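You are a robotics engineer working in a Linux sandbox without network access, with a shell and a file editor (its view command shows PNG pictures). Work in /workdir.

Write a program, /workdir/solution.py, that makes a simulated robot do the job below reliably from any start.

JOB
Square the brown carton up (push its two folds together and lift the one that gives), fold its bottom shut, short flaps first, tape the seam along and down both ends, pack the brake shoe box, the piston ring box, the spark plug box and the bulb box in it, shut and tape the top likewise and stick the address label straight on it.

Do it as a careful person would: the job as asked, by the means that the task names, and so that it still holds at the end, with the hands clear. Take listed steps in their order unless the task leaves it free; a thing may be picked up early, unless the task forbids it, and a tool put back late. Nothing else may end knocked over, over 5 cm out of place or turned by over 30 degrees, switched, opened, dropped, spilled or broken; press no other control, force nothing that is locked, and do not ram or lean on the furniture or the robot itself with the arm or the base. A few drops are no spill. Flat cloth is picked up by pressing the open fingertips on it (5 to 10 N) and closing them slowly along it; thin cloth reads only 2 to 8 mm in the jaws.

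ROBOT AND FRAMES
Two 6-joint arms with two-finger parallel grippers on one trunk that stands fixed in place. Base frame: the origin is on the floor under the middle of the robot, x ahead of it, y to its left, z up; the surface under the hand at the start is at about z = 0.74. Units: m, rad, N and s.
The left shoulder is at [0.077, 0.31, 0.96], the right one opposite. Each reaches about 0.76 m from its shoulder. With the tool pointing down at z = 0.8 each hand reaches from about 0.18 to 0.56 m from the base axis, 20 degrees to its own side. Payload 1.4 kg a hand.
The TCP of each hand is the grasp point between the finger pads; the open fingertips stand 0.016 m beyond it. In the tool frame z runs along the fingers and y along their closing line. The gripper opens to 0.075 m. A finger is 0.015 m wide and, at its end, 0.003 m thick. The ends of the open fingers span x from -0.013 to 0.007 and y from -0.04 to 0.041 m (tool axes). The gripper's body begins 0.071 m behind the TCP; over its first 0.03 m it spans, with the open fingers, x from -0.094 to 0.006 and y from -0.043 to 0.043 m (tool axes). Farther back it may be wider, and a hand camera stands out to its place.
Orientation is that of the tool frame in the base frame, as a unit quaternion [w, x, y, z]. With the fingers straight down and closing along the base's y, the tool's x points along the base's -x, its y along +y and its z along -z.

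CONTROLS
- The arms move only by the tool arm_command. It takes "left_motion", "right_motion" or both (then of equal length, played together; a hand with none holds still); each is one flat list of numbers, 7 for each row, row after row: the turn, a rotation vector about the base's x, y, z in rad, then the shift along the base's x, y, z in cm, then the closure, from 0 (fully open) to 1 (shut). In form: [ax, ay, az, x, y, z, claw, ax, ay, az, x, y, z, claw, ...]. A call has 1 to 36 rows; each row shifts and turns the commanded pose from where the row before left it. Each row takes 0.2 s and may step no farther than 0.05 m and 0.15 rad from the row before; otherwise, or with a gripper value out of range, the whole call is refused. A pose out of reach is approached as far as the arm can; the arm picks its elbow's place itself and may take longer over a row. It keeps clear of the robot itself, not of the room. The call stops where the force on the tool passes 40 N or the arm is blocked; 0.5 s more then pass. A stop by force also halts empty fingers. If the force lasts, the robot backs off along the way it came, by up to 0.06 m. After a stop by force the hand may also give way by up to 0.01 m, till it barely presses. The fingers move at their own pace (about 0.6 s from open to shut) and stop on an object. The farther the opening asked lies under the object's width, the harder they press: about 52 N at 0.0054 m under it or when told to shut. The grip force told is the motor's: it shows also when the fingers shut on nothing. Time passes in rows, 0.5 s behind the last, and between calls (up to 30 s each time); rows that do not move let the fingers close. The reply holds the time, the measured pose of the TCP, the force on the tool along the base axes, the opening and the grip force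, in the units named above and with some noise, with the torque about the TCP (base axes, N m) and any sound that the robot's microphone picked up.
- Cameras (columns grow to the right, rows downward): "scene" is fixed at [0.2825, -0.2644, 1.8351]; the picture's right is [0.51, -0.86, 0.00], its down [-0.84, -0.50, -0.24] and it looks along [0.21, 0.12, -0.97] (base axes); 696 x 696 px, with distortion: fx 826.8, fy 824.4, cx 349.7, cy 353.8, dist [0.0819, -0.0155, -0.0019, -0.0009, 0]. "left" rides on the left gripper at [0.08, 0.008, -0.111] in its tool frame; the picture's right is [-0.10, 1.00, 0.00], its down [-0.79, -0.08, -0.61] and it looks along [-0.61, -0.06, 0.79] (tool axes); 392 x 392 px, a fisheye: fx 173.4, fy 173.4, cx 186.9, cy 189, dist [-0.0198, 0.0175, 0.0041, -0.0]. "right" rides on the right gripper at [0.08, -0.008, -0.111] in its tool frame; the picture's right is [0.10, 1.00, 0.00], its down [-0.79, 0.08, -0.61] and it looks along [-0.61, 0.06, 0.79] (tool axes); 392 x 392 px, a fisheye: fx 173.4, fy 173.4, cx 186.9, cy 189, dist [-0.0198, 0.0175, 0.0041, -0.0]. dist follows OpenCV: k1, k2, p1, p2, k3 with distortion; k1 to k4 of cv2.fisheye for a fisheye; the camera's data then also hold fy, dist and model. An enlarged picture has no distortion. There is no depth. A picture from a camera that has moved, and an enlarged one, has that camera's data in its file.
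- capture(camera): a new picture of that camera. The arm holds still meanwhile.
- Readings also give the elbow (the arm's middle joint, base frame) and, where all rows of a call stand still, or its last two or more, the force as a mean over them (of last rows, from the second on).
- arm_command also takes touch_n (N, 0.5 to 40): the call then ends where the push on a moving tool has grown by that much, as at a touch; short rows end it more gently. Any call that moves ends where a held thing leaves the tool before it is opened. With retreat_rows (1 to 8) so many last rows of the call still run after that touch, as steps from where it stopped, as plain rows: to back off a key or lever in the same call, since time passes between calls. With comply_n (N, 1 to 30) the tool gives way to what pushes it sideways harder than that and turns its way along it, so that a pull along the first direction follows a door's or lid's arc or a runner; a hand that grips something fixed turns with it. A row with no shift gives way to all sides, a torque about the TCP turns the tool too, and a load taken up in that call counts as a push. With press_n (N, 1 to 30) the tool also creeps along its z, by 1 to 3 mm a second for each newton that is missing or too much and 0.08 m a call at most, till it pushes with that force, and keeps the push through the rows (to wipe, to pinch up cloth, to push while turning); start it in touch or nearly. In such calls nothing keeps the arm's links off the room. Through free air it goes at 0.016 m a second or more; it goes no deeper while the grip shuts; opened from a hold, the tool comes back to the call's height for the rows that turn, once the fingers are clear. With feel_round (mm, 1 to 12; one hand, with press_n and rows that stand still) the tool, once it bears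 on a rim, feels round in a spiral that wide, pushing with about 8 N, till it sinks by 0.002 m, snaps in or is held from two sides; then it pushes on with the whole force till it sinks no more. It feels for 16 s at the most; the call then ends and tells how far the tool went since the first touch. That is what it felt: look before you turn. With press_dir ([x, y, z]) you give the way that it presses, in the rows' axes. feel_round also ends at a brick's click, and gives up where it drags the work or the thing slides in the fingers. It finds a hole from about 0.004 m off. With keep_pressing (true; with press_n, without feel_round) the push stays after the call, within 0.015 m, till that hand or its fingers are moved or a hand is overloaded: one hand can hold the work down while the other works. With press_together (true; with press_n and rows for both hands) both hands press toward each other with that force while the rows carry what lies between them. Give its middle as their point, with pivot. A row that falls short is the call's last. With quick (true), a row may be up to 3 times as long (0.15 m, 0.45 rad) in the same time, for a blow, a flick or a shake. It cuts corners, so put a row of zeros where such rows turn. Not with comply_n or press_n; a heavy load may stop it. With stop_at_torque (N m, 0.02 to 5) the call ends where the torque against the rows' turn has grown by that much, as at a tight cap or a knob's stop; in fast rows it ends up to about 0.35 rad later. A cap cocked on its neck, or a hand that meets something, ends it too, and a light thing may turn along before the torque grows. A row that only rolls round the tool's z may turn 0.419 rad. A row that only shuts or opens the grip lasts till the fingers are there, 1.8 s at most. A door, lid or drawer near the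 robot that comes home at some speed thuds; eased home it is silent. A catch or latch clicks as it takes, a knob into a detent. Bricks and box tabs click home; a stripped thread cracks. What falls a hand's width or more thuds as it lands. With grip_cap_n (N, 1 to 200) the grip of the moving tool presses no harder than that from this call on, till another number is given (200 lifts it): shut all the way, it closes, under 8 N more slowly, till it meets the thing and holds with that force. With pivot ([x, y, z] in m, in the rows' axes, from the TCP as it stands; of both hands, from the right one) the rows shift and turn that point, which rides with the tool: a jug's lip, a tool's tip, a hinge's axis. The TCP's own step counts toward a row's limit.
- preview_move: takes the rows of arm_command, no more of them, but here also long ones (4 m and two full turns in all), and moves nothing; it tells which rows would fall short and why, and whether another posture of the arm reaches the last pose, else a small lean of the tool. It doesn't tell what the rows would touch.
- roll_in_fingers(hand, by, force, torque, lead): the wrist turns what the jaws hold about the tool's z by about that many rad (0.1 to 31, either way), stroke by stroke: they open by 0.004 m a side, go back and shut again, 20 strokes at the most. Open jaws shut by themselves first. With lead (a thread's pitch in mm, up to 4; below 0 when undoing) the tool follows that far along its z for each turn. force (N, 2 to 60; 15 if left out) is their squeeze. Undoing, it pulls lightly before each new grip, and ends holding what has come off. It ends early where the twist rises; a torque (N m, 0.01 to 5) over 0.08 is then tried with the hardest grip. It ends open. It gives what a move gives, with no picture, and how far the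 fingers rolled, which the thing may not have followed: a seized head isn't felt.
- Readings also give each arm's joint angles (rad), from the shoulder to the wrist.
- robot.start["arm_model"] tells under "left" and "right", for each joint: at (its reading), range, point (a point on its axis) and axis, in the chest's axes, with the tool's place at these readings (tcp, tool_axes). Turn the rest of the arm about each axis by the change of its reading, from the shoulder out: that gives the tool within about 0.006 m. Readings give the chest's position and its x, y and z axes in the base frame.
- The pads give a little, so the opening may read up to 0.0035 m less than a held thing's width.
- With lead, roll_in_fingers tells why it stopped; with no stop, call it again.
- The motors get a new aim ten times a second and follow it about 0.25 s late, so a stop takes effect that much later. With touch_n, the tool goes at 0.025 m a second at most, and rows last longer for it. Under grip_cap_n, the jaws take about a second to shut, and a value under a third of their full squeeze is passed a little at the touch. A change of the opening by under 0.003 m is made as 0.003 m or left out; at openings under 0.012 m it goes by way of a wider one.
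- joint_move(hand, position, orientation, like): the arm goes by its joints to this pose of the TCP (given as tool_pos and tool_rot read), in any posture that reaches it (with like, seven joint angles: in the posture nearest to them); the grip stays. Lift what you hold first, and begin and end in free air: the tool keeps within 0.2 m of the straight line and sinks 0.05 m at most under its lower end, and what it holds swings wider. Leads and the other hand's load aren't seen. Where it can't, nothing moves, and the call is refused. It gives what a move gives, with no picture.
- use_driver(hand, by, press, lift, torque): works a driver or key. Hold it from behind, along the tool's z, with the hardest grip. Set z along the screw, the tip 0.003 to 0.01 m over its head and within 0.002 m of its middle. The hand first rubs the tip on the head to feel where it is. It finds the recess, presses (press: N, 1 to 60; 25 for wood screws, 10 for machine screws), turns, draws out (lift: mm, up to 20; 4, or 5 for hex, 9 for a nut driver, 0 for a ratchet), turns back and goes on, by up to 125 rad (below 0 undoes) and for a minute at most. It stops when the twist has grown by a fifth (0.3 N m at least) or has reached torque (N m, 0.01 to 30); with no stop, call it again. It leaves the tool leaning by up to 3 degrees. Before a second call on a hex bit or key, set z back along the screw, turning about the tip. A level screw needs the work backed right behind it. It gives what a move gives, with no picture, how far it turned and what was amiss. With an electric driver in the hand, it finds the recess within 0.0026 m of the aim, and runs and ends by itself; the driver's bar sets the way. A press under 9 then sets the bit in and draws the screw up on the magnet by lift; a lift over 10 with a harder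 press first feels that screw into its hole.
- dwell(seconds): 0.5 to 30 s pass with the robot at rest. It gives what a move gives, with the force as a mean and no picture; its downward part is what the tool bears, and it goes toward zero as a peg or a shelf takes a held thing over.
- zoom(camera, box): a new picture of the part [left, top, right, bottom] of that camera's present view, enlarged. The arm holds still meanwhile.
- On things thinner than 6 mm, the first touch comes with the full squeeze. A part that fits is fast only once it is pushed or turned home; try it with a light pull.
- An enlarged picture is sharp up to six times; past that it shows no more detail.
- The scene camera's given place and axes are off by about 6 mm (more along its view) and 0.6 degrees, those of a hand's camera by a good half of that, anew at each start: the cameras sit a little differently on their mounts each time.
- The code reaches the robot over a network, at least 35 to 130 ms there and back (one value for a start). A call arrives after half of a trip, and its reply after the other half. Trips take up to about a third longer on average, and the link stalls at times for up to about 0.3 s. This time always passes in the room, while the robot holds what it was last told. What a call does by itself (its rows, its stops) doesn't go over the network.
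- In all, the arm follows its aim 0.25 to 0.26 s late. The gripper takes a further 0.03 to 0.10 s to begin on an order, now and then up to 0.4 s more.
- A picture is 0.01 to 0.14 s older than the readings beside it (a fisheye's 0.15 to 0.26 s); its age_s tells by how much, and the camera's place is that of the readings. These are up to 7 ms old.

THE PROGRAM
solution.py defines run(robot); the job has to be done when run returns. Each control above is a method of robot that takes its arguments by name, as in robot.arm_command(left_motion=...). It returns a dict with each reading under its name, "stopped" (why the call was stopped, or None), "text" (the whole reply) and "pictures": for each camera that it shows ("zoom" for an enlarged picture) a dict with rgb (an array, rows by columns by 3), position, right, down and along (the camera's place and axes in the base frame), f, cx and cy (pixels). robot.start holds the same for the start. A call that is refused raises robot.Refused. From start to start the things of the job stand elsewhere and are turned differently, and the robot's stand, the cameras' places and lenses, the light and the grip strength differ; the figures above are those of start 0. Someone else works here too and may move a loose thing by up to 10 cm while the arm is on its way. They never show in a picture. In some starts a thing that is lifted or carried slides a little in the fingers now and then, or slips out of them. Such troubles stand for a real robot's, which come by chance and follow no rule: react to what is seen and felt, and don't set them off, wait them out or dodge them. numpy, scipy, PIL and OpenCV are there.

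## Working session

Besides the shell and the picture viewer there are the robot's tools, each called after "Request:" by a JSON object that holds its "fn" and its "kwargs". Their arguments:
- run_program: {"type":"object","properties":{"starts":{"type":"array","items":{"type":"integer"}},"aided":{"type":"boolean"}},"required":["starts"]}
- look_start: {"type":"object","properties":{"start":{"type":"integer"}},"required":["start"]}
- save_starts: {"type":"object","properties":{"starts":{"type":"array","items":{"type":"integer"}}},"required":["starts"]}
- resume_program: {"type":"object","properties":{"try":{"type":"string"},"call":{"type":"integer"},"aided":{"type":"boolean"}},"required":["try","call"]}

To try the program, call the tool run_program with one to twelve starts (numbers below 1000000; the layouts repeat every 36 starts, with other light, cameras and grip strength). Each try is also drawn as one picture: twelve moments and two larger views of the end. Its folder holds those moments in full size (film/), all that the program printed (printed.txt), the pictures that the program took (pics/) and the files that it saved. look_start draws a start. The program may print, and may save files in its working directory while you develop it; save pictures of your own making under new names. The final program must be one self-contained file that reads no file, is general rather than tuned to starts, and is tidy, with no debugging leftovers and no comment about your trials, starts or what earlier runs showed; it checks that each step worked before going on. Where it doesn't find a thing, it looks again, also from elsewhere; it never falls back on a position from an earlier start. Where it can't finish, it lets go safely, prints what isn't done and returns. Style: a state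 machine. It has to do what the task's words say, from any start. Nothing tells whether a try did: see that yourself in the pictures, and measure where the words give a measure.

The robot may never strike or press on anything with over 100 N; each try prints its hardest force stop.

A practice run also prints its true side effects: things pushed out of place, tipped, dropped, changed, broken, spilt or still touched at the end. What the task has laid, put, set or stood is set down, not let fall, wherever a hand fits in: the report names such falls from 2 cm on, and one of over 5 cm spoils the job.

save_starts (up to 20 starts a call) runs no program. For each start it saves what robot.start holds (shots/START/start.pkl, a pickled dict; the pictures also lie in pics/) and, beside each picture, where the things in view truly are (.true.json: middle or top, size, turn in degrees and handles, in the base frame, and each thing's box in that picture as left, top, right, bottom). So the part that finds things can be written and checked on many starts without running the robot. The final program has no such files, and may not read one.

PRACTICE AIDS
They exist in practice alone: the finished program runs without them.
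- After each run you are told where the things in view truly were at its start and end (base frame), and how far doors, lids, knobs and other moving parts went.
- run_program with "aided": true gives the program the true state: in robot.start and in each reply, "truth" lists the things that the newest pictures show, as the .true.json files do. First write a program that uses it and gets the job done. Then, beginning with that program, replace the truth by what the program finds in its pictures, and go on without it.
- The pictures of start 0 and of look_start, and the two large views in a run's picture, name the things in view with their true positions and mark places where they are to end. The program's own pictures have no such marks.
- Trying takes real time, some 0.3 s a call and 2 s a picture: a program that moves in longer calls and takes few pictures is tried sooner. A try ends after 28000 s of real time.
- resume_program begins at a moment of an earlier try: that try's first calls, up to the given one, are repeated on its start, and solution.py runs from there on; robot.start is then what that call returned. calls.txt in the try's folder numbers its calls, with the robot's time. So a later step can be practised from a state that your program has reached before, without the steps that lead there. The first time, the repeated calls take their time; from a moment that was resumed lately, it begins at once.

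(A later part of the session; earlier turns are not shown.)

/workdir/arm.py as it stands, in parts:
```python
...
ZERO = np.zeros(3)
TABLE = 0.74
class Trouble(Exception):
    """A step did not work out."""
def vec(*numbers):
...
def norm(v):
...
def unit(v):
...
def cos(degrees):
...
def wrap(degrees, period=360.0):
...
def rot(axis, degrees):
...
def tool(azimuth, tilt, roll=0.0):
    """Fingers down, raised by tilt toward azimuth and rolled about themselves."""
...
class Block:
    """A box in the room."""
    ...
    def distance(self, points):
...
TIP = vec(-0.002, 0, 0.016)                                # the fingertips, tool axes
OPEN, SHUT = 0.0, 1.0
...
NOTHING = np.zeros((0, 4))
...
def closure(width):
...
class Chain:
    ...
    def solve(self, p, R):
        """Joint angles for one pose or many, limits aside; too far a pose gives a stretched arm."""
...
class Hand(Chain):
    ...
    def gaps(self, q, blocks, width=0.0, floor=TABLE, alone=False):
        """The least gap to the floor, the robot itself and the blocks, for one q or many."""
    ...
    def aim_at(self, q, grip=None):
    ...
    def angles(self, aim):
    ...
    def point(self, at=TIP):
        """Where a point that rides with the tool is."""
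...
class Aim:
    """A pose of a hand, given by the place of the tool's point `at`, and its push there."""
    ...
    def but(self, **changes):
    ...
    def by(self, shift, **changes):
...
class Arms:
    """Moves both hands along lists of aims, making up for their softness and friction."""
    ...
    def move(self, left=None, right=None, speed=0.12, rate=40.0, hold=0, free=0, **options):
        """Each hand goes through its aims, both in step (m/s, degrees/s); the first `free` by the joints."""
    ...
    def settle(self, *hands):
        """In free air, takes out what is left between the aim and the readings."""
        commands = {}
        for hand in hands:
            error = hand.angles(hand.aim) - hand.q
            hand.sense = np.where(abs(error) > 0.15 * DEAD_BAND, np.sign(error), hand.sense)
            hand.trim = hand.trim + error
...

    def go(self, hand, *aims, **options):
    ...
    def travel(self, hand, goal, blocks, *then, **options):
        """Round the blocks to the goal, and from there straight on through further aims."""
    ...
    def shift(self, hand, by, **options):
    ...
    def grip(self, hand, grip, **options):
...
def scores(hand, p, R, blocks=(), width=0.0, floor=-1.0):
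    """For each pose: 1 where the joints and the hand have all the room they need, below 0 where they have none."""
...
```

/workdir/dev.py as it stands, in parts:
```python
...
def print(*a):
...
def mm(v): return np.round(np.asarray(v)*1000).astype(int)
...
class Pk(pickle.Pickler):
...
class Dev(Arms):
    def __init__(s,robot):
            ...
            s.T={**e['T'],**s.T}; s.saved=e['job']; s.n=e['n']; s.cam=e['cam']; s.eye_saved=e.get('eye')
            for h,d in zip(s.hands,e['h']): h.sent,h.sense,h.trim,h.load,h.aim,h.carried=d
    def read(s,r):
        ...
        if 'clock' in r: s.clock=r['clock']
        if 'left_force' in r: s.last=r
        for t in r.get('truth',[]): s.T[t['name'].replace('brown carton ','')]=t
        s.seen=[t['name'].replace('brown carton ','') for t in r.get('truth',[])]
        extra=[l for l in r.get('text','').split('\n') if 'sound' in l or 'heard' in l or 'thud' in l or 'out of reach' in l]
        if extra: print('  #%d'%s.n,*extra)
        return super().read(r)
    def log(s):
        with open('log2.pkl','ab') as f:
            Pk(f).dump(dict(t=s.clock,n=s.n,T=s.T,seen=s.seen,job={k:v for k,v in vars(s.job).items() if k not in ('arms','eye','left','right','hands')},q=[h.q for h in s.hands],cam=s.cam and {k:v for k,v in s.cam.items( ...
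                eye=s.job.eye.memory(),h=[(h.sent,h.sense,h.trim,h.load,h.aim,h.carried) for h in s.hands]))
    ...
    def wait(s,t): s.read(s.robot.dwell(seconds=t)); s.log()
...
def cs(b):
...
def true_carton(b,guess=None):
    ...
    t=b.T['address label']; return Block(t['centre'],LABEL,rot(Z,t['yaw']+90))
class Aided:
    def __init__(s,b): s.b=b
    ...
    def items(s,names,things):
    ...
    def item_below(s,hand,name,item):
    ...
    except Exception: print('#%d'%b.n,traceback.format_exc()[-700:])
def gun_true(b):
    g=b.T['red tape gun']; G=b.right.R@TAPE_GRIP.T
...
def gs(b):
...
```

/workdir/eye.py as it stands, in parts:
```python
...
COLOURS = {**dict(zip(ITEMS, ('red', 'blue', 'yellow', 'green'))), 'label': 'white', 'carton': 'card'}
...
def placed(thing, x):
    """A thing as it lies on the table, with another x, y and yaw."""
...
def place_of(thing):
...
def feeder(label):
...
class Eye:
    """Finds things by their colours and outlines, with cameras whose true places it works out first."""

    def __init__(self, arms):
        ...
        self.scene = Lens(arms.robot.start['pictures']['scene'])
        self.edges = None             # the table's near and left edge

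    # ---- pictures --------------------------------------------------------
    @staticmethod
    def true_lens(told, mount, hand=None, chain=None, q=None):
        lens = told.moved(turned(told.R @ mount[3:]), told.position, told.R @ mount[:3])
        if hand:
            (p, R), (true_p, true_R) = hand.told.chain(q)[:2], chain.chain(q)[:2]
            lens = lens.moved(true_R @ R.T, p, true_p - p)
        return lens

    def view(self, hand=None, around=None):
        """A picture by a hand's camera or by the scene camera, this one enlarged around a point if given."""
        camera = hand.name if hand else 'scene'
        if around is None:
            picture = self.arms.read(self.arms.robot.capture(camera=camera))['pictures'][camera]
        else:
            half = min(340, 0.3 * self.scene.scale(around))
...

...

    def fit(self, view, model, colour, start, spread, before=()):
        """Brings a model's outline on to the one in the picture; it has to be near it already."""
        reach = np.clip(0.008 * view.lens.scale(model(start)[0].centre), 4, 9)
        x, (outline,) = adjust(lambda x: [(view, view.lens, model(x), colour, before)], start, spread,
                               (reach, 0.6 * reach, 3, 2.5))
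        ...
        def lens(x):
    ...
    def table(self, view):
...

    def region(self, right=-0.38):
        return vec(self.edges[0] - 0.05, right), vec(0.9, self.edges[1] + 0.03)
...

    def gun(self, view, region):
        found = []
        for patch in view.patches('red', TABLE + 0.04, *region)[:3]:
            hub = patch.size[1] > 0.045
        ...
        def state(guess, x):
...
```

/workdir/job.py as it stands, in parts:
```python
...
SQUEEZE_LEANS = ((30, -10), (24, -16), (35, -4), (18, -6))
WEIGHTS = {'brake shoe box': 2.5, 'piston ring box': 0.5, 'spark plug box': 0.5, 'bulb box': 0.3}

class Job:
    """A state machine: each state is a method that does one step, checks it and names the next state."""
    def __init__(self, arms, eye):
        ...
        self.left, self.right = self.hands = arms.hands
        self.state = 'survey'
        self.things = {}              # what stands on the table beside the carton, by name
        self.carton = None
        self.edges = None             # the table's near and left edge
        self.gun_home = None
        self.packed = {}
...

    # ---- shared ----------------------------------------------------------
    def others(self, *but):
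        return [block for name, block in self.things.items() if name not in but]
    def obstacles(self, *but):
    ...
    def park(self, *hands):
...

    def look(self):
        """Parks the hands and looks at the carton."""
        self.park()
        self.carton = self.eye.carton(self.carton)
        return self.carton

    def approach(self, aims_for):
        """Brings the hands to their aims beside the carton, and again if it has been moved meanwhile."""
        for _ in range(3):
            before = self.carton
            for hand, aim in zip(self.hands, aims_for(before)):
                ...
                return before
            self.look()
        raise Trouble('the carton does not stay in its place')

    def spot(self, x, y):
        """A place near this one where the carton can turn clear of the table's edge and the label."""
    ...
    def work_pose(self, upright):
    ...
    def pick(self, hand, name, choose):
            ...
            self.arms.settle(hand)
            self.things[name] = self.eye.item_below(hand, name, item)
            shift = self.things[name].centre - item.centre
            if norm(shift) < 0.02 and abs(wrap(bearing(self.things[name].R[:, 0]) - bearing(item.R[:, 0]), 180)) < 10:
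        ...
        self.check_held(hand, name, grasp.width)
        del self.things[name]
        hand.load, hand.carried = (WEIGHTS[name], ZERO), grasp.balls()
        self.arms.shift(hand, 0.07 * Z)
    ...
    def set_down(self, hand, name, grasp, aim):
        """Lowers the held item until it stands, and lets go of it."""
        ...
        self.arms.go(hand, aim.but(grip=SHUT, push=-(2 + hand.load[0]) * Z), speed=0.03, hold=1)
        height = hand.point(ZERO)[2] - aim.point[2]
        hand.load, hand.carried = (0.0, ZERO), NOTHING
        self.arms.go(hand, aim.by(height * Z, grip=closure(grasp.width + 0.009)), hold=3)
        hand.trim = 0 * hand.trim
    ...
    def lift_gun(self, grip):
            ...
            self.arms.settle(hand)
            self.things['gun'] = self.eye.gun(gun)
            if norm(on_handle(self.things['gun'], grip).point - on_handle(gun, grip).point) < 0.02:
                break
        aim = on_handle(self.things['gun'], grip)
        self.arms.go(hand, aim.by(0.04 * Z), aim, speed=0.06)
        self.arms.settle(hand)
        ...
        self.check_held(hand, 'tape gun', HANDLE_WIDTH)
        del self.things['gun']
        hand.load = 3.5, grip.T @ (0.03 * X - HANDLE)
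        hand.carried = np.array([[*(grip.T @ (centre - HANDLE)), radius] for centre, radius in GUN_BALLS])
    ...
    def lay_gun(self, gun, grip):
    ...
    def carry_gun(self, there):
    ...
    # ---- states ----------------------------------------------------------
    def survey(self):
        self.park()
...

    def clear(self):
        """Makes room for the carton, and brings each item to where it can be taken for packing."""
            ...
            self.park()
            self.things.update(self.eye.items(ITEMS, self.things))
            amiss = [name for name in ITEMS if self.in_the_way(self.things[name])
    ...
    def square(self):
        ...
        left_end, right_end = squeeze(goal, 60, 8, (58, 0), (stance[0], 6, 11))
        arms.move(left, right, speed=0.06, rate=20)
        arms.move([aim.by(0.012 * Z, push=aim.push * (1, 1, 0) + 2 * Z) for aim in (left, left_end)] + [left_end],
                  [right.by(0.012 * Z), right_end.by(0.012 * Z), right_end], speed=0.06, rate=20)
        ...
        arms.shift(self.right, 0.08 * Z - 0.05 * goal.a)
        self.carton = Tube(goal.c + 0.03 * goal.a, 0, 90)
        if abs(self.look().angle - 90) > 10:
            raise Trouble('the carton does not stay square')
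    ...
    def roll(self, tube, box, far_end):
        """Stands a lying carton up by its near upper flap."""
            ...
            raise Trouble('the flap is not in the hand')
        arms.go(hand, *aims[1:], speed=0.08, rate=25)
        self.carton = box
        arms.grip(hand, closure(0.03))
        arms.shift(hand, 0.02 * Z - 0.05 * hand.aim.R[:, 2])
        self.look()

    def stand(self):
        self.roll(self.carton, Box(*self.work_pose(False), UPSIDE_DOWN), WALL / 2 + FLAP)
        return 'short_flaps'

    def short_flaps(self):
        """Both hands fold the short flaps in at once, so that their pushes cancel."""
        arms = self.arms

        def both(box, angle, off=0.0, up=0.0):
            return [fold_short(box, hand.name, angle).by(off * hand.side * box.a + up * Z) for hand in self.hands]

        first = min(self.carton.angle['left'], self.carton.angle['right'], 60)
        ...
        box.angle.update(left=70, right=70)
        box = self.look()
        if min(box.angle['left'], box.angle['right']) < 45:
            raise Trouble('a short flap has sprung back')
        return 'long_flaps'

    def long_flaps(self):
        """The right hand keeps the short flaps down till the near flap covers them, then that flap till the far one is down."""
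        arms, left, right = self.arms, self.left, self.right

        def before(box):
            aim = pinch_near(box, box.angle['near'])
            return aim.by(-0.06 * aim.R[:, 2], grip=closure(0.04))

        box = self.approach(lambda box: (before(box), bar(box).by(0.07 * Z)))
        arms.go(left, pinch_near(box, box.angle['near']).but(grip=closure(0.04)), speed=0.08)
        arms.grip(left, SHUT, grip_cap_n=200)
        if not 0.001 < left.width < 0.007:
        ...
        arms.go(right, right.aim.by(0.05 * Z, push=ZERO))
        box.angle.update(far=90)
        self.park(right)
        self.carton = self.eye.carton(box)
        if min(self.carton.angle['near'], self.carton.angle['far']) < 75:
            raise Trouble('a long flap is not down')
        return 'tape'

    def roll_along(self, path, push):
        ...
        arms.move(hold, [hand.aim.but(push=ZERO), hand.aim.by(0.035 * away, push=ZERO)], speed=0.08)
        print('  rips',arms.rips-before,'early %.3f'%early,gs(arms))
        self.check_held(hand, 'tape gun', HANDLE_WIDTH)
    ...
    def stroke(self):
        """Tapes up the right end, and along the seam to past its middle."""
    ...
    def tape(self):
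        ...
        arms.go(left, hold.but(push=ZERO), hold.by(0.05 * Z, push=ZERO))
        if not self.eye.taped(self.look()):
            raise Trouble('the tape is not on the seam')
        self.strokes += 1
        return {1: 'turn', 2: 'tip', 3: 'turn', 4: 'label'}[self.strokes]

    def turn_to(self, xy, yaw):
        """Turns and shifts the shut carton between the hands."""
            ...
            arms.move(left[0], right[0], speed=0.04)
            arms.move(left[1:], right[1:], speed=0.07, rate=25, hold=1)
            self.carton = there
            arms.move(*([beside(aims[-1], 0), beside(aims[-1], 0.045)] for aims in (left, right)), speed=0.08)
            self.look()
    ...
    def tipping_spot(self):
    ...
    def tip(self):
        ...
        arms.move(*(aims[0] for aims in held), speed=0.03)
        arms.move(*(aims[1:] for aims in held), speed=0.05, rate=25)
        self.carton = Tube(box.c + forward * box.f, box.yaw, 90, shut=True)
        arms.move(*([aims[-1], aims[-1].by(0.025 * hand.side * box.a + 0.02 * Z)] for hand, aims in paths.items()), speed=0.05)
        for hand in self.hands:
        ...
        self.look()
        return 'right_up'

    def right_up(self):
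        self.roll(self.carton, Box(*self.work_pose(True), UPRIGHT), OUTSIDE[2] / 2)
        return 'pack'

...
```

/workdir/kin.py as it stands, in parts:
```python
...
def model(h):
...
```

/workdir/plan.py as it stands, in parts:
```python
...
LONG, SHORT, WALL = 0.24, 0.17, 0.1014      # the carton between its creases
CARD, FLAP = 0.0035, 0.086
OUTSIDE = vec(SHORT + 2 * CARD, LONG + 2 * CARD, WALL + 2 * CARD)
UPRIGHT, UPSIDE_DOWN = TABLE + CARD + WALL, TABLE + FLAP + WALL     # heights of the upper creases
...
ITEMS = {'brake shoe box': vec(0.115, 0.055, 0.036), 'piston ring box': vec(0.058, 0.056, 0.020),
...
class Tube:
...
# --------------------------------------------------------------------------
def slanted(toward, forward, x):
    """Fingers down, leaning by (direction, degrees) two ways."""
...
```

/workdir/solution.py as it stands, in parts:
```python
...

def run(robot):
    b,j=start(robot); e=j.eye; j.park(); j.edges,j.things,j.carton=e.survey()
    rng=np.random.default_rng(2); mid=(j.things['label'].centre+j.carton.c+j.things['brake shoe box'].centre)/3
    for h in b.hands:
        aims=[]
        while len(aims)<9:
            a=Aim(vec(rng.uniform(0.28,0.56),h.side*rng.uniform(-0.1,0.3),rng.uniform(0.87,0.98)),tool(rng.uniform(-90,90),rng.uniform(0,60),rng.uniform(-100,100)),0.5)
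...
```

View /workdir/tmp/a.png

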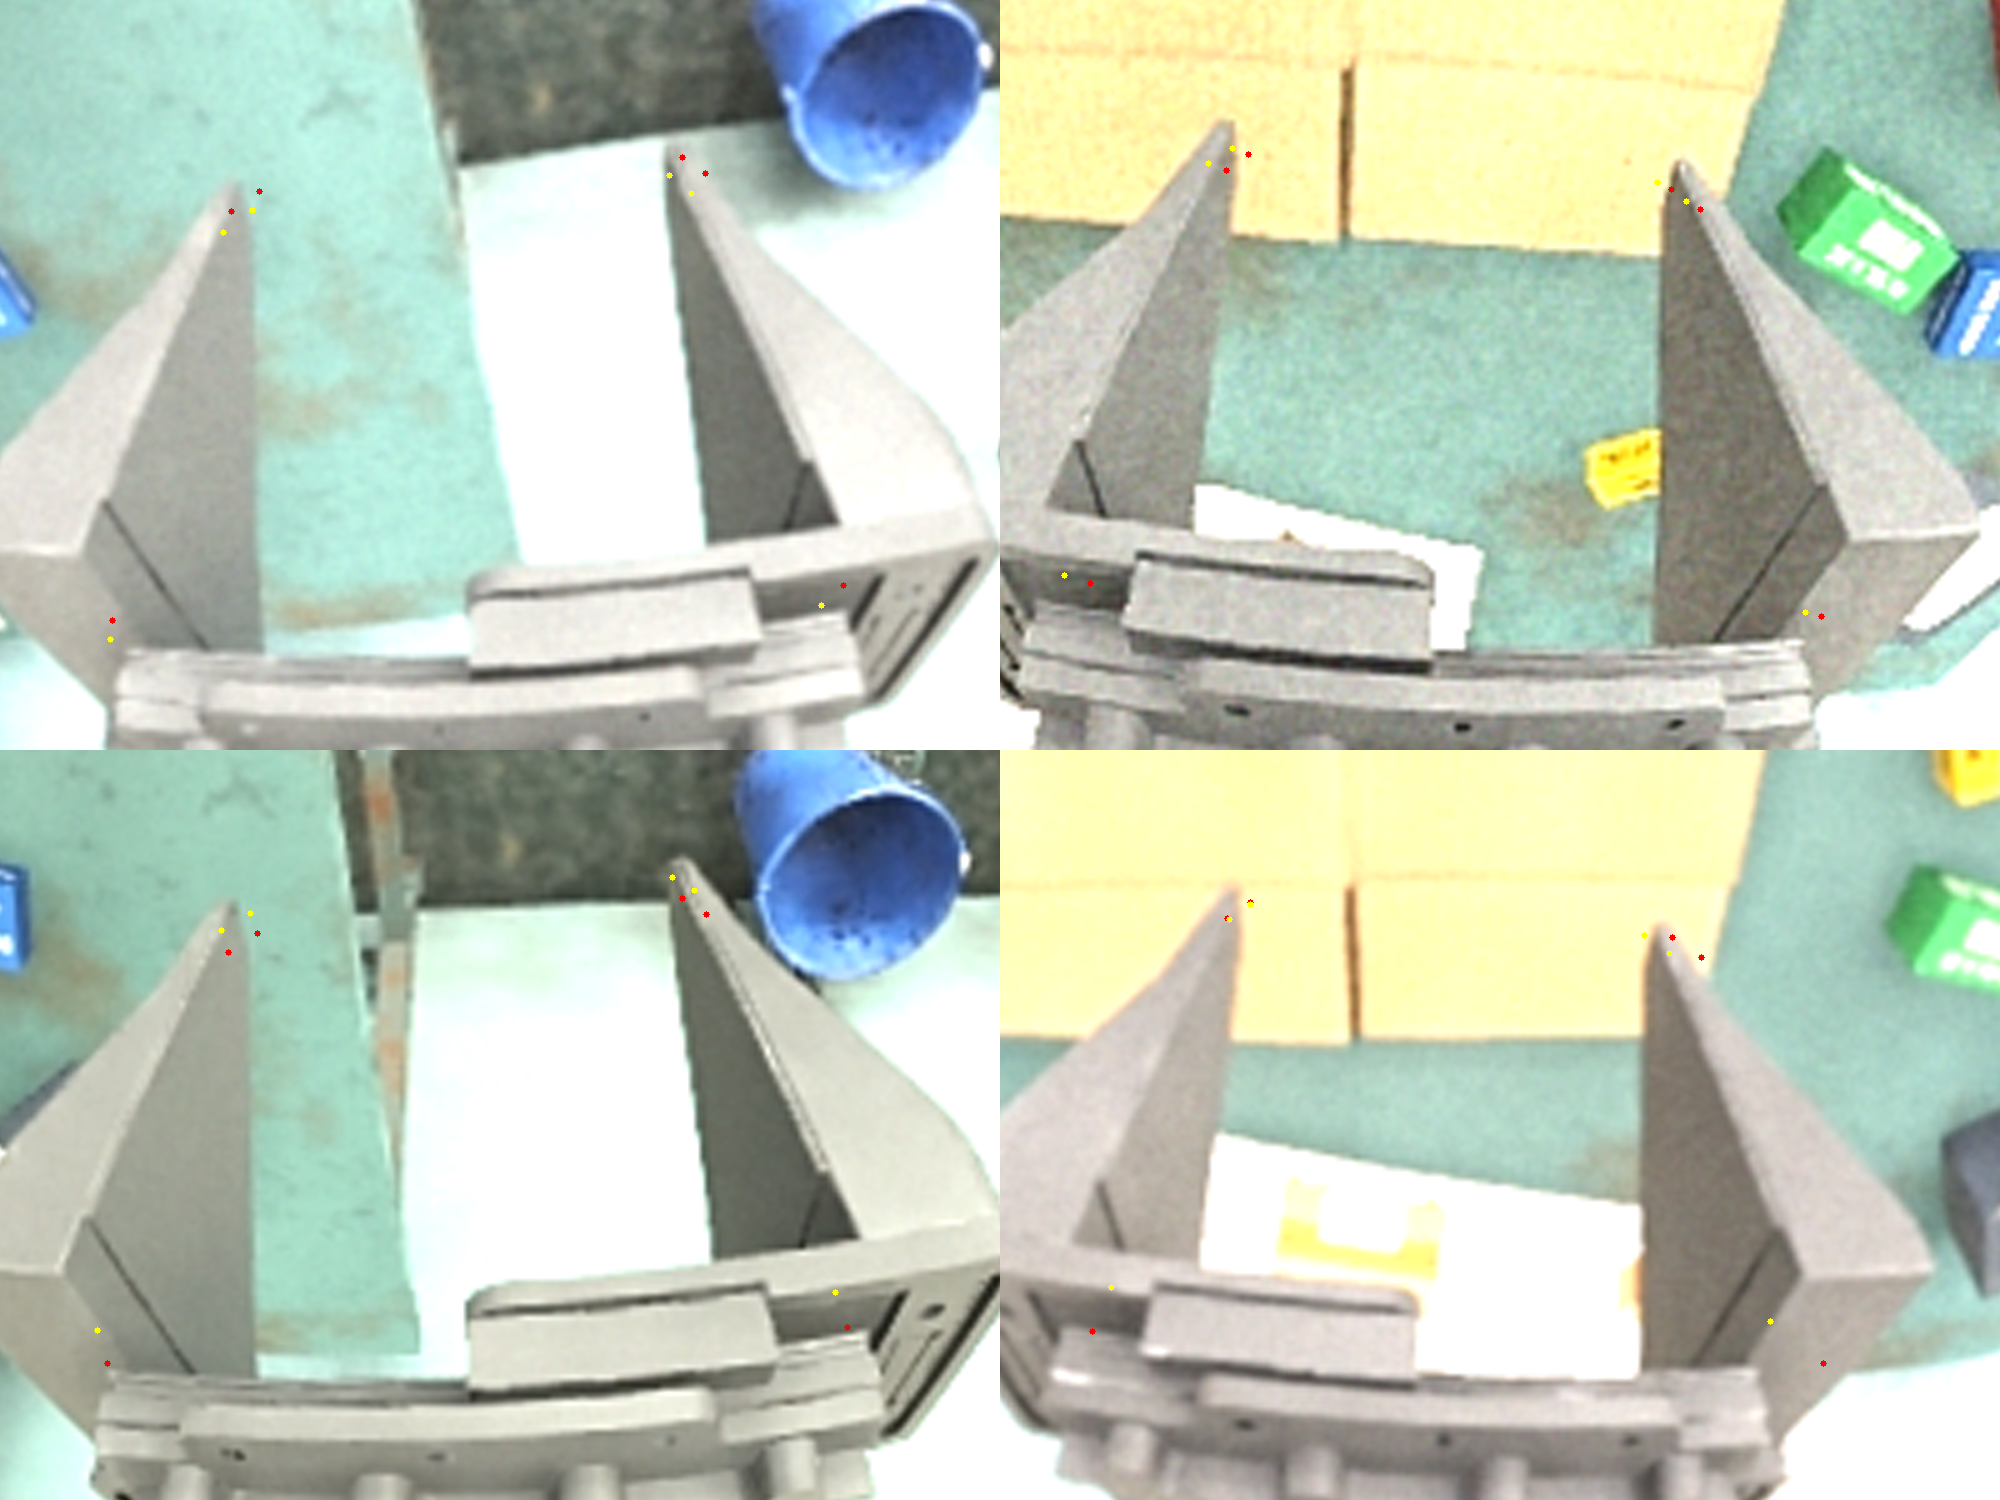

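```bash
cd /workdir; python3 - <<'P'
s=open('plan.py').read()
s=s.replace('''def slanted(toward''','''def postures(hand, middle, blocks, seed):
    """Poses as unlike as can be from which the hand's camera sees a point, in a handy order."""
    ways = np.random.default_rng(seed).uniform((0.28, -0.1, 0.88, -90, 0, -100), (0.56, 0.3, 1.0, 90, 65, 100), (2500, 6))
    p, R = ways[:, :3] * (1, hand.side, 1), np.array([tool(*way[3:]) for way in ways])
    q, sight = hand.solve(p, R), middle - p + 0.11 * R[..., 2]
    seen = (sight * (R @ (-0.3, 0, 0.95))).sum(1) > 0.9 * np.linalg.norm(sight, axis=1)
    q = q[seen & (scores(hand, p, R) > 0.9) & (hand.gaps(q, blocks, 0.075) > 0.04)]
    chosen, order = [q[0]], [hand.q]
    while len(chosen) < 9:
        chosen.append(q[np.argmax(np.linalg.norm(q[:, None] - chosen, axis=-1).min(1))])
    while chosen:
        order.append(chosen.pop(np.argmin([norm(angles - order[-1]) for angles in chosen])))
    return [hand.aim_at(angles, OPEN) for angles in order[1:]]


def slanted(toward''')
open('plan.py','w').write(s)

s=open('arm.py').read()
s=s.replace('''        commands = {}
        for hand in hands:
            error''','''        commands = {}
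        self.wait(0.5)
        for hand in hands:
            error''')
open('arm.py','w').write(s)

s=open('eye.py').read()
s=s.replace('''        camera = hand.name if hand else 'scene'
        if around''','''        camera = hand.name if hand else 'scene'
        if hand:
            self.arms.wait(0.8)
        if around''')
a=s.index('    def region(self'); b=s.index('    def gun(self')
s=s[:a]+'''    def region(self, right):
        return vec(self.edges[0] - 0.05, right), vec(0.9, self.edges[1] + 0.03)

    def find(self, view, name, shapes, region):
        """The best fit of any of the shapes on any large patch of the thing's colour, or None."""
        colour, found = COLOURS[name], []
        for shape in shapes:
            patches = view.patches(colour, shape.centre[2] + shape.size[2] / 4, *region)
            for patch in [patch for patch in patches if 0.3 < patch.size[:2].prod() / shape.size[:2].prod() < 4][:2]:
                for turn in (0, 90):
                    x, worth = view.match(lambda x: [placed(shape, x)], colour, place_of(patch) + turn * Z, (0.004, 0.004, 8), 3)
                    block = placed(shape, x)
                    around = view.share([Block(block.centre, block.size + (0.08, 0.08, 0), block.R)], colour)
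                    if view.share([block], colour) > max(0.55, 1.7 * around) and x[1] < self.edges[1]:
                        found.append((worth * (1 if shape is shapes[0] else 0.88), shape, x))
        if not found:
            return None
        _, shape, x = max(found, key=lambda entry: entry[0])
        x, outline = self.fit(view, lambda x: [placed(shape, x)], colour, x, vec(0.02, 0.02, 20))
        return placed(shape, x) if outline.met > 0.55 else None

    def item(self, view, name, carton):
        """An item that lies on any of its faces, on the table or on the flat carton."""
        def lying_at(under):
            shapes = [lying(ZERO, 0, ITEMS[name][order], under) for order in ([0, 1, 2], [0, 2, 1], [1, 2, 0])]
            return self.find(view, name, shapes, self.region(-0.42))

        item = lying_at(TABLE)
        if item and isinstance(carton, Tube) and min(block.distance(item.centre) for block in carton.blocks()) < item.size[2] / 2:
            return lying_at(TABLE + 2 * CARD)
        return item

    def item_again(self, view, name, item):
        """An item near where it was, with its axes named as they were."""
        found = self.find(view, name, [item], (item.centre[:2] - 0.17, item.centre[:2] + 0.17))
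        if not found:
            return item if view.share([item], COLOURS[name]) > 0.6 else None
        turn = wrap(place_of(found)[2] - place_of(item)[2], 90 if item.size[0] - item.size[1] < 0.004 else 180)
        return item.moved(found.centre, rot(Z, turn))

    @staticmethod
    def inside(view, name, box):
        """Whether an item shows in the open carton."""
        hollow = Block(box.c - WALL / 2 * Z, (SHORT, LONG, WALL), box.R)
        return view.share([hollow], COLOURS[name]) > 0.01

    def label(self, view):
        """The label on its feeder, with x away from the robot."""
        label = self.find(view, 'label', [lying(ZERO, 0, LABEL, TABLE + FEEDER[2])], self.region(-0.2))
        return label and placed(label, vec(*label.centre[:2], wrap(place_of(label)[2], 180)))

    def leaflet(self, view):
        """A block round the leaflet, which stands across the back of the table."""
        for patch in view.patches('white', TABLE, (self.edges[0] + 0.3, -0.8), (1.15, 0.5))[:1]:
            low, high = corners(patch).min(0), corners(patch).max(0)
            if high[1] - low[1] > 0.2:
                return Block((low[0] + 0.1, (low[1] + high[1]) / 2, 0.87), (0.2, high[1] - low[1], 0.27))
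        return None

    def carton_anywhere(self, view, *states):
        """The carton in one of these states, wherever it has got to."""
        for patch in view.patches('card', TABLE + 0.05, (self.edges[0] - 0.12, -0.62), (self.edges[0] + 0.44, 0.3))[:1]:
            return self.carton(view, *(state.moved(patch.centre, state.yaw + turn) for state in states for turn in (0, 40, -40)))
        return None

    def overview(self, view):
        """Whatever shows of the things as they lie at first."""
        self.table(view)
        carton = self.carton_anywhere(view, Tube(ZERO, 0, 2))
        things = {name: self.item(view, name, carton) for name in ITEMS}
        things.update(label=self.label(view), carton=carton, leaflet=self.leaflet(view))
        return {name: thing for name, thing in things.items() if thing}

'''+s[b:]
s=s.replace("def gun(self, view, region):\n        found = []\n        for patch in view.patches('red', TABLE + 0.04, *region)[:3]:",
"def gun(self, view):\n        found = []\n        for patch in view.patches('red', TABLE + 0.04, (self.edges[0] - 0.1, -0.9), (0.8, -0.1))[:3]:")
s=s.replace("def fit(self, view, model, colour, start, spread, before=()):","@staticmethod\n    def fit(view, model, colour, start, spread):").replace("model(x), colour, before)], start","model(x), colour, ())], start")
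s+='''
    @staticmethod
    def taped(view, box):
        """Whether tape covers the seam's right half, and its left half."""
        halves = [box.c + CARD * Z + np.outer(np.linspace(0, side * 0.112, 20), box.a) for side in (-1, 1)]
        return [min(sample(view.mask('tape'), view.lens.project(half + aside * box.f)).mean() for aside in (-0.006, 0.006)) > 0.85
                for half in halves]
'''
open('eye.py','w').write(s)

s=open('job.py').read()
s=s.replace('''WEIGHTS = {''','''LOOKOUTS = {'left': ((0.3, 0.33, 0.95, 0, 20), (0.36, 0.14, 1.08, -30, 30), (0.48, 0.28, 0.98, 0, 45)),
            'right': ((0.35, -0.55, 0.92, -30, 20), (0.33, -0.42, 1.06, 0, 25), (0.46, -0.6, 0.97, -30, 40),
                      (0.36, -0.16, 1.08, 30, 30))}
MOST_SETBACKS = 4             # in one state
WEIGHTS = {''')
s=s.replace("self.state = 'survey'","self.state = 'calibrate'")
s=s.replace('''        self.edges = None             # the table's near and left edge
        self.gun_home = None
''','''        self.guesses = []             # other states in which the last step may have left it
        self.held = None              # the hand, what it holds, where that was and how it is held
        self.gun_home = None
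''').replace('self.edges','self.eye.edges')
a=s.index('    # ---- shared ---'); b=s.index('    def others')
s=s[:a]+'''    def run(self):
        while self.state:
            try:
                self.state, self.setbacks = getattr(self, self.state)(), 0
            except (Trouble, self.arms.robot.Refused) as trouble:
                print('%s: %s' % (self.state, trouble))
                self.setbacks += 1
                self.let_go()
                if self.setbacks > MOST_SETBACKS:
                    print('Not done: the step "%s" and those after it.' % self.state)
                    return

    def let_go(self):
        """Stops pressing, puts back what is held and takes the hands out of the way."""
        for _ in range(3):
            with suppress(Trouble, self.arms.robot.Refused):
                for hand in self.hands:
                    self.withdraw(hand)
                if self.held:
                    self.put_back(*self.held)
                self.park()
                return

    def withdraw(self, hand):
        holding = self.held and self.held[0] is hand and hand.width > 0.012
        if self.held and self.held[0] is hand and not holding:
            self.released(hand)
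        hand.trim = 0 * hand.trim
        here = Aim(hand.point(), hand.R, hand.aim.grip if holding else min(hand.aim.grip, closure(hand.width + 0.012)))
        self.arms.go(hand, here, hold=2)
        ways = [here.by(np.outer((0.3, 0.6, 1), 0.06 * unit(way))) for way in (Z, -hand.R[:, 2], Z - hand.R[:, 2], Z + hand.side * Y)]
        best = max(ways, key=lambda way: scores(hand, way.point - way.R @ TIP, np.array([way.R] * 3), self.obstacles(), hand.width).sum())
        self.arms.go(hand, best.but(point=best.point[-1]), speed=0.05)

    def released(self, hand):
        self.held, hand.load, hand.carried = None, (0.0, ZERO), NOTHING

    def put_back(self, hand, name, there, way):
        if name == 'gun':
            return self.lay_gun(there, way)
        aim = way.at(there.centre, way.yaw, there.centre[2] - there.size[2] / 2)
        self.arms.travel(hand, aim.by(0.06 * Z, grip=SHUT), self.obstacles())
        self.set_down(hand, name, way, aim)
        self.things[name] = there
        self.arms.shift(hand, 0.07 * Z)

'''+s[a:]
a=s.index('    def look(self):'); b=s.index('    def spot(')
s=s[:a]+'''    def seek(self, name, find, view=None):
        """Looks for a thing from above; where it does not show, the hands look for it from nearer by."""
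        found = find(view or self.eye.view())
        for hand in (self.right,) if name == 'tape gun' else self.hands:
            for x, y, z, azimuth, tilt in LOOKOUTS[hand.name]:
                aim = Aim(vec(x, y, z), tool(azimuth, tilt), OPEN)
                if not found and hand.gaps(hand.angles(aim), self.obstacles(), 0.075) > 0.02:
                    self.arms.travel(hand, aim, self.obstacles())
                    found = find(self.eye.view(hand))
            if not found or name != 'tape gun':
                self.park(hand)
        if not found:
            raise Trouble('the %s is nowhere to be seen' % name)
        return found

    def locate(self, names, view):
        for name in names:
            self.things[name] = self.seek(name, lambda view: self.eye.item(view, name, self.carton), view)

    def glance(self):
        """Where the carton is, with the hands left where they are."""
        self.view = self.eye.view(around=self.carton.c * (1, 1, 0) + 0.85 * Z)
        return self.eye.carton(self.view, self.carton, *self.guesses)

    def look(self):
        """Parks the hands and looks at the carton."""
        self.park()
        self.carton = self.glance() or self.seek(
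            'carton', lambda view: self.eye.carton_anywhere(view, self.carton, *self.guesses))
        self.guesses = []
        return self.carton

    def approach(self, aims_for):
        """Brings the hands to their aims beside the carton, and again if it has been moved meanwhile."""
        for _ in range(3):
            before = self.carton
            for hand, aim in zip(self.hands, aims_for(before)):
                if aim is not None:
                    self.arms.travel(hand, aim.but(push=ZERO), self.obstacles())
            now = self.glance()
            if now and norm(now.c - before.c) < 0.015 and abs(now.yaw - before.yaw) < 5:
                return before
            self.carton = now or before
            self.look()
        raise Trouble('the carton does not stay in its place')

'''+s[b:]
s=s.replace('''        self.carton = None
''','''        self.carton = None
        self.view = None              # the last picture of it
''',1)
s=s.replace('''            self.things[name] = self.eye.item_below(hand, name, item)
''','''            self.things[name] = self.eye.item_again(self.eye.view(hand), name, item)
            if not self.things[name]:
                del self.things[name]
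                raise Trouble('the %s is gone from its place' % name)
''')
s=s.replace('''        del self.things[name]
        hand.load, hand.carried = (WEIGHTS''','''        self.held = hand, name, self.things.pop(name), grasp
        hand.load, hand.carried = (WEIGHTS''')
s=s.replace('''        height = hand.point(ZERO)[2] - aim.point[2]
        hand.load, hand.carried = (0.0, ZERO), NOTHING
''','''        height = hand.point(ZERO)[2] - aim.point[2]
        self.released(hand)
''')
s=s.replace('''            self.things['gun'] = self.eye.gun(gun)
''','''            self.things['gun'] = self.eye.gun(self.eye.view(hand)) or self.seek('tape gun', self.eye.gun)
''')
s=s.replace('''                break
        aim = on_handle(self.things['gun'], grip)''','''                break
        else:
            raise Trouble('the tape gun does not stay in its place')
        aim = on_handle(self.things['gun'], grip)''')
s=s.replace('''        del self.things['gun']
''','''        self.gun_home = self.gun_home or self.things['gun']
        self.held = hand, 'gun', self.things.pop('gun'), grip
''')
s=s.replace('''        hand.load, hand.carried = (0.0, ZERO), NOTHING
        self.arms.go(hand, aim, hold=1)''','''        self.released(hand)
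        self.arms.go(hand, aim, hold=1)''')
s=s.replace('''        for _ in range(3):
            if self.lift_gun(TAPE_GRIP):''','''        if 'gun' not in self.things:
            self.things['gun'] = self.seek('tape gun', self.eye.gun)
        for _ in range(3):
            if self.lift_gun(TAPE_GRIP):''')
a=s.index('    def survey(self):'); b=s.index('    def clear(self)')
s=s[:a]+'''    def calibrate(self):
        """Each hand looks at the things from many postures; that shows where its fingers truly are."""
        self.things = {'all that lies about': Block((0.8, 0, TABLE), (1.2, 2, 0.17))}
        self.park()
        before, views = self.eye.overview(self.eye.view()), []
        if 'leaflet' in before:
            self.things['leaflet'] = before.pop('leaflet')
        if len(before) < 2:
            raise Trouble('too few things are in view')
        middle = vec(*np.mean([place_of(thing)[:2] for thing in before.values()], axis=0), TABLE)
        for hand in self.hands:
            for aim in postures(hand, middle - (hand is self.right) * 0.08 * Y, self.others(), self.setbacks):
                self.arms.travel(hand, aim, self.others())
                views.append(self.eye.view(hand))
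            self.park(hand)
        views.append(self.eye.view())
        after = self.eye.overview(views[-1])
        self.eye.calibrate(views, {name: after[name] for name in before if name in after
                                   and norm((place_of(after[name]) - place_of(before[name]))[:2]) < 0.003})
        return 'survey'

    def survey(self):
        view = self.eye.view()
        found = self.eye.overview(view)
        self.carton = found.pop('carton', None) or self.seek('carton', lambda view: self.eye.carton_anywhere(view, Tube(ZERO, 0, 2)))
        found['label'] = found.get('label') or self.seek('label', self.eye.label, view)
        self.things = {**found, 'feeder': feeder(found['label'])}
        self.things['gun'] = self.seek('tape gun', self.eye.gun, view)
        return 'clear'

'''+s[b:]
s=s.replace("self.things.update(self.eye.items(ITEMS, self.things))","self.locate(ITEMS, self.eye.view())")
s=s.replace('''        arms.move(left, right, speed=0.06, rate=20)
''','''        self.guesses = [Tube(tube.c, tube.yaw, 50), goal, Tube(goal.c, 0, 10), Tube(goal.c, 0, 120)]
        arms.move(left, right, speed=0.06, rate=20)
''')
s=s.replace('''        self.carton = Tube(goal.c + 0.03 * goal.a, 0, 90)
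''','''        self.carton, self.guesses = Tube(goal.c + 0.03 * goal.a, 0, 90), []
''')
s=s.replace('''        arms.go(hand, *aims[1:], speed=0.08, rate=25)
        self.carton = box
        arms.grip(hand, closure(0.03))
        arms.shift(hand, 0.02 * Z - 0.05 * hand.aim.R[:, 2])
        self.look()
''','''        self.guesses = [box]
        arms.go(hand, *aims[1:], speed=0.08, rate=25)
        self.carton, self.guesses = box, [tube]
        arms.grip(hand, closure(0.03))
        arms.shift(hand, 0.02 * Z - 0.05 * hand.aim.R[:, 2])
        if not isinstance(self.look(), Box):
            raise Trouble('the carton has fallen back')
''')
s=s.replace('''        self.roll(self.carton, Box(*self.work_pose(False), UPSIDE_DOWN), WALL / 2 + FLAP)
''','''        if isinstance(self.carton, Tube):
            self.roll(self.carton, Box(*self.work_pose(False), UPSIDE_DOWN), WALL / 2 + FLAP)
''')
s=s.replace('''        self.roll(self.carton, Box(*self.work_pose(True), UPRIGHT), OUTSIDE[2] / 2)
''','''        if isinstance(self.carton, Tube):
            self.roll(self.carton, Box(*self.work_pose(True), UPRIGHT), OUTSIDE[2] / 2)
''')
s=s.replace('''            try:
                self.state, self.setbacks =''','''            try:
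                if self.setbacks and self.carton:
                    self.look()
                self.state, self.setbacks =''')
s=s.replace('''        box.angle.update(far=90)
        self.park(right)
        self.carton = self.eye.carton(box)
        if min(self.carton.angle['near'], self.carton.angle['far']) < 75:
            raise Trouble('a long flap is not down')
''','''        box.angle.update(far=90)
        if left.point()[2] > box.rim + 0.016:
            raise Trouble('the long flaps do not go down')
        self.park(right)
''')
s=s.replace('''        self.carton = self.eye.carton(self.carton)
        self.stroke()''','''        self.carton = self.glance() or self.carton
        self.stroke()''')
s=s.replace('''        if not self.eye.taped(self.look()):
            raise Trouble('the tape is not on the seam')
        self.strokes += 1
        return {1: 'turn', 2: 'tip', 3: 'turn', 4: 'label'}[self.strokes]
''','''        box = self.look()
        here, beyond = self.eye.taped(self.view, box)
        if not here:
            raise Trouble('the tape is not on the seam')
        self.strokes += 1
        return 'turn' if not beyond else 'gun_back' if self.packed else 'tip'

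    def gun_back(self):
        for _ in range(3):
            gun = self.things['gun'] = self.seek('tape gun', self.eye.gun)
            if norm(gun.centre - self.gun_home.centre) < 0.025 and gun.R[:, 0] @ self.gun_home.R[:, 0] > cos(12):
                return 'label'
            self.carry_gun(self.gun_home)
            self.park(self.right)
        raise Trouble('the tape gun is not back in its place')
''')
s=s.replace('''            arms.move(left[1:], right[1:], speed=0.07, rate=25, hold=1)
            self.carton = there
''','''            self.guesses = [there]
            arms.move(left[1:], right[1:], speed=0.07, rate=25, hold=1)
            self.carton, self.guesses = there, [self.carton]
''')
s=s.replace('''        arms = self.arms
        self.turn_to(self.tipping_spot(), 5)
''','''        arms = self.arms
        if isinstance(self.carton, Tube):
            return 'right_up'
        self.turn_to(self.tipping_spot(), 5)
''')
s=s.replace('''        arms.move(*(aims[1:] for aims in held), speed=0.05, rate=25)
        self.carton = Tube(box.c + forward * box.f, box.yaw, 90, shut=True)
''','''        self.guesses = [Tube(box.c + forward * box.f, box.yaw, 90, shut=True)]
        arms.move(*(aims[1:] for aims in held), speed=0.05, rate=25)
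        self.carton, self.guesses = self.guesses[0], [box]
''')
s=s.replace('''        self.look()
        return 'right_up\'''','''        if not isinstance(self.look(), Tube):
            raise Trouble('the carton has not tipped')
        return 'right_up\'''')
s=s.replace('''        self.look()
        self.things.update(self.eye.items(names, self.things))
''','''        box = self.look()
        if name not in self.things and self.eye.inside(self.view, name, box):
            self.packed[name] = 0, 0, TABLE
            return 'pack'
        self.locate(names, self.eye.view())
''')
s+='''

def run(robot):
    arms = Arms(robot)
    Job(arms, Eye(arms)).run()
'''
open('job.py','w').write(s)

s=open('dev.py').read()
a=s.index('class Aided:'); b=s.index('def gun_true')
s=s[:a]+'''class DevEye(Eye):
    def memory(s): return dict(mounts=s.mounts,edges=s.edges)
    def keep(s,what,view,**k):
        b=s.arms
        with open('looks.pkl','ab') as f: Pk(f).dump(dict(what=what,n=b.n,pic=view.pic,hand=view.taken[1] and view.taken[1].name,state=b.job.state,T=b.T,seen=b.seen,mounts=s.mounts,edges=s.edges,
            flaws=[(h.offsets,h.base,h.stance) for h in b.hands],q=[h.q for h in b.hands],w=[h.width for h in b.hands],carried=[h.carried for h in b.hands],**k))
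    def view(s,hand=None,around=None):
        v=super().view(hand,around); v.pic=dict(s.arms.picture); v.pic['rgb']=cv2.imencode('.png',v.pic['rgb'])[1]; s.keep('view',v); s.arms.log(); return v
    def calibrate(s,views,things):
        super().calibrate(views,things); x,res=s.report; s.off=np.r_[np.mean([p[:2]-s.arms.T[k]['centre'][:2] for k,p in zip(things,x[42:].reshape(-1,3)) if k in s.arms.T] or [(0,0)],0),0]
        print('  cal',list(things)[-2:],len(things),'n%d worst %.1f'%(len(res),max(np.median(abs(r)) for r in res)),'off',mm(s.off[:2]),'edges',mm(s.edges))
    def carton(s,view,*g):
        c=super().carton(view,*g); b=s.arms
        with open('fits.pkl','ab') as f: Pk(f).dump(dict(n=b.n,guesses=g,found=c))
        t=''
        if c and 'left wall' in b.T:
            r=true_carton(b,c); t='e%s %.0f %s'%(mm(c.c-r.c)[:2],c.yaw-r.yaw,cs(b))
        print(' #%d'%b.n,c and '%s%s y%.0f %s'%(type(c).__name__[0],mm(c.c[:2]),c.yaw,'%.0f'%c.angle if isinstance(c,Tube) else '/'.join('%.0f'%a for a in c.angle.values())),'q%.1f %.1f'%s.quality,t); return c
    def gun(s,view):
        g=super().gun(view); t=s.arms.T.get('red tape gun')
        if view.taken[1]: print(' #%d gun'%s.arms.n,g and mm(g.centre[:2]),g and t and 'e%s %.0f'%(mm(g.centre-t['centre'])[:2],wrap(place_of(g)[2]-t['yaw'])))
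        return g
class DevJob(Job):
    def __getattribute__(s,name):
        if name!='state' and name==object.__getattribute__(s,'__dict__').get('state'):
            b=s.arms; print('==',name,'#%d'%b.n,'t%.0f'%b.clock); b.quiet=name not in s.loud; b.watch=cs if 'left wall' in b.T else None; b.log()
            if name==s.until and s.strokes>=s.after or s.setbacks>s.most: raise StopIteration
        return object.__getattribute__(s,name)
def start(robot,eye=None):
    b=Dev(robot); j=b.job=DevJob(b,DevEye(b))
    if b.saved:
        vars(j).update(b.saved)
        if j.__dict__.get('held'): j.held=(getattr(b,j.held[0]),*j.held[1:])
    if b.eye_saved: vars(j.eye).update(b.eye_saved)
    return b,j
def steps(b,j,until=None,loud=(),after=0,most=9):
    import traceback
    j.until,j.loud,j.after,j.most=until,loud,after,most
    try: j.run(); b.log(); print('== end #%d t%.0f'%(b.n,b.clock))
    except StopIteration: pass
    except Exception: print('#%d'%b.n,traceback.format_exc()[-700:])
'''+s[b:]
s=s.replace("job={k:v for k,v in vars(s.job).items() if k not in ('arms','eye','left','right','hands')}","job={k:(v[0].name,*v[1:]) if k=='held' and v else v for k,v in vars(s.job).items() if k not in ('arms','eye','left','right','hands','view')},flaws=[(h.offsets,h.base,h.stance) for h in s.hands]")
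s=s.replace("            for h,d in zip(s.hands,e['h']):","            for h,d in zip(s.hands,e.get('flaws',())): h.offsets,h.base,h.stance=d\n            for h,d in zip(s.hands,e['h']):")
s=s.replace("        if 'left_force' in r: s.last=r\n","        if 'left_force' in r: s.last=r\n        for p in r.get('pictures',{}).values(): s.picture=p\n")
s=s.replace("if extra: print('  #%d'%s.n,*extra)","extra=[l for l in extra if 'rip' not in l]\n        if extra: print('  #%d'%s.n,*extra)")
s+='''def first_state(): pass
'''
open('dev.py','w').write(s)
s=open('job.py').read()
s=s.replace("print('  rips',arms.rips-before,'early %.3f'%early,gs(arms))","print('  rips',arms.rips-before,'early %.3f'%early,gs(arms) if 'red tape gun' in arms.T else '')")
open('job.py','w').write(s)
P
cat > exp.py <<'P'
def run(robot):
    b,j=start(robot); steps(b,j,until='short_flaps',most=1)
P
cat > b.sh <<'P'
#!/bin/bash
cd /workdir; ./mk.sh arm.py plan.py vis.py eye.py job.py dev.py exp.py && python3 -m pyflakes solution.py 2>/dev/null | grep -v "imported but\|redefinition" ; true
P
chmod +x b.sh; ./b.sh; cd tmp; python3 t1.py 2>&1 | head -0; cat fake.py | head -60
```

```text
import sys; sys.path.insert(0,'/workdir')
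from job import *
import pickle,time,traceback,copy
LAY=pickle.load(open('/workdir/tmp/lay.pkl','rb'))
class Rb:
    def __init__(s,i): s.start=pickle.load(open('/workdir/shots/%d/start.pkl'%i,'rb'))
class FA(Arms):
    def play(s,commands,**o):
        s.n+=1
        for h,c in commands.items():
            q=np.array([x[0] for x in c]); ov=np.maximum(JOINT_LOW-q,q-JOINT_HIGH).max(0); s.rows+=len(c)/len(commands)
            if ov.max()>0.03: s.notes.append('%s:%s lim%s'%(s.job.state,h.name[0],[(k+1,int(np.degrees(v))) for k,v in enumerate(ov) if v>0.03]))
            h.q=h.angles(h.aim); h.width=max(opening(h.aim.grip),0.003)
class FE:
    def __init__(s,T): s.T=T
    def survey(s):
        T=s.T; ne,le,_=T['edge']; ne=max(ne,0.2); t=T['address label']; l=Block(t['centre'],LABEL,rot(Z,t['yaw']+90)); k=T['brown carton']
        things={n:Block(T[n]['centre'],T[n]['size'],rot(Z,T[n]['yaw'])) for n in ITEMS}
        things.update(label=l,feeder=lying(l.centre+0.026*l.R[:,0],bearing(l.R[:,0]),FEEDER),leaflet=Block((ne+0.55,l.centre[1]-0.33,0.87),(0.2,0.42,0.27)))
        s.g=lying((ne+0.22,k['centre'][1]-0.44),12,GUN)
        return (ne,le),things,Tube(k['centre'],k['yaw']+90,2)
    def items(s,n,t): return {}
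    def item_below(s,h,n,i): return i
    def gun(s,g): return g or s.g
    def carton(s,g): return g
    def moved(s,g): return False
    def taped(s,b): return True
Job.check_held=lambda *a:None
old=Job.shelve
def sh(s,n): s.arms.notes.append('mv '+n[:5]); old(s,n)
Job.shelve=sh
for i in map(int,sys.argv[1:]):
    T=LAY[i]
    if 'brown carton' not in T or any(n not in T for n in ITEMS) or i==21: print(i,'skip'); continue
    A=FA(Rb(i)); A.n=0; A.rows=0; A.notes=[]; j=A.job=Job(A,FE(T)); t=time.time()
    try:
        while j.state: j.state=getattr(j,j.state)()
    except Trouble as e: A.notes.append('TROUBLE %s %s %s'%(j.state,e,[f.lineno for f in traceback.extract_tb(e.__traceback__) if 'job' in f.filename]))
    print(i,'calls',A.n,'t%.0f'%(A.rows*0.2+A.n*0.6),'cpu%.0f'%(time.time()-t),*dict.fromkeys(A.notes) if 0 else A.notes,sep=' | ',flush=True)
```

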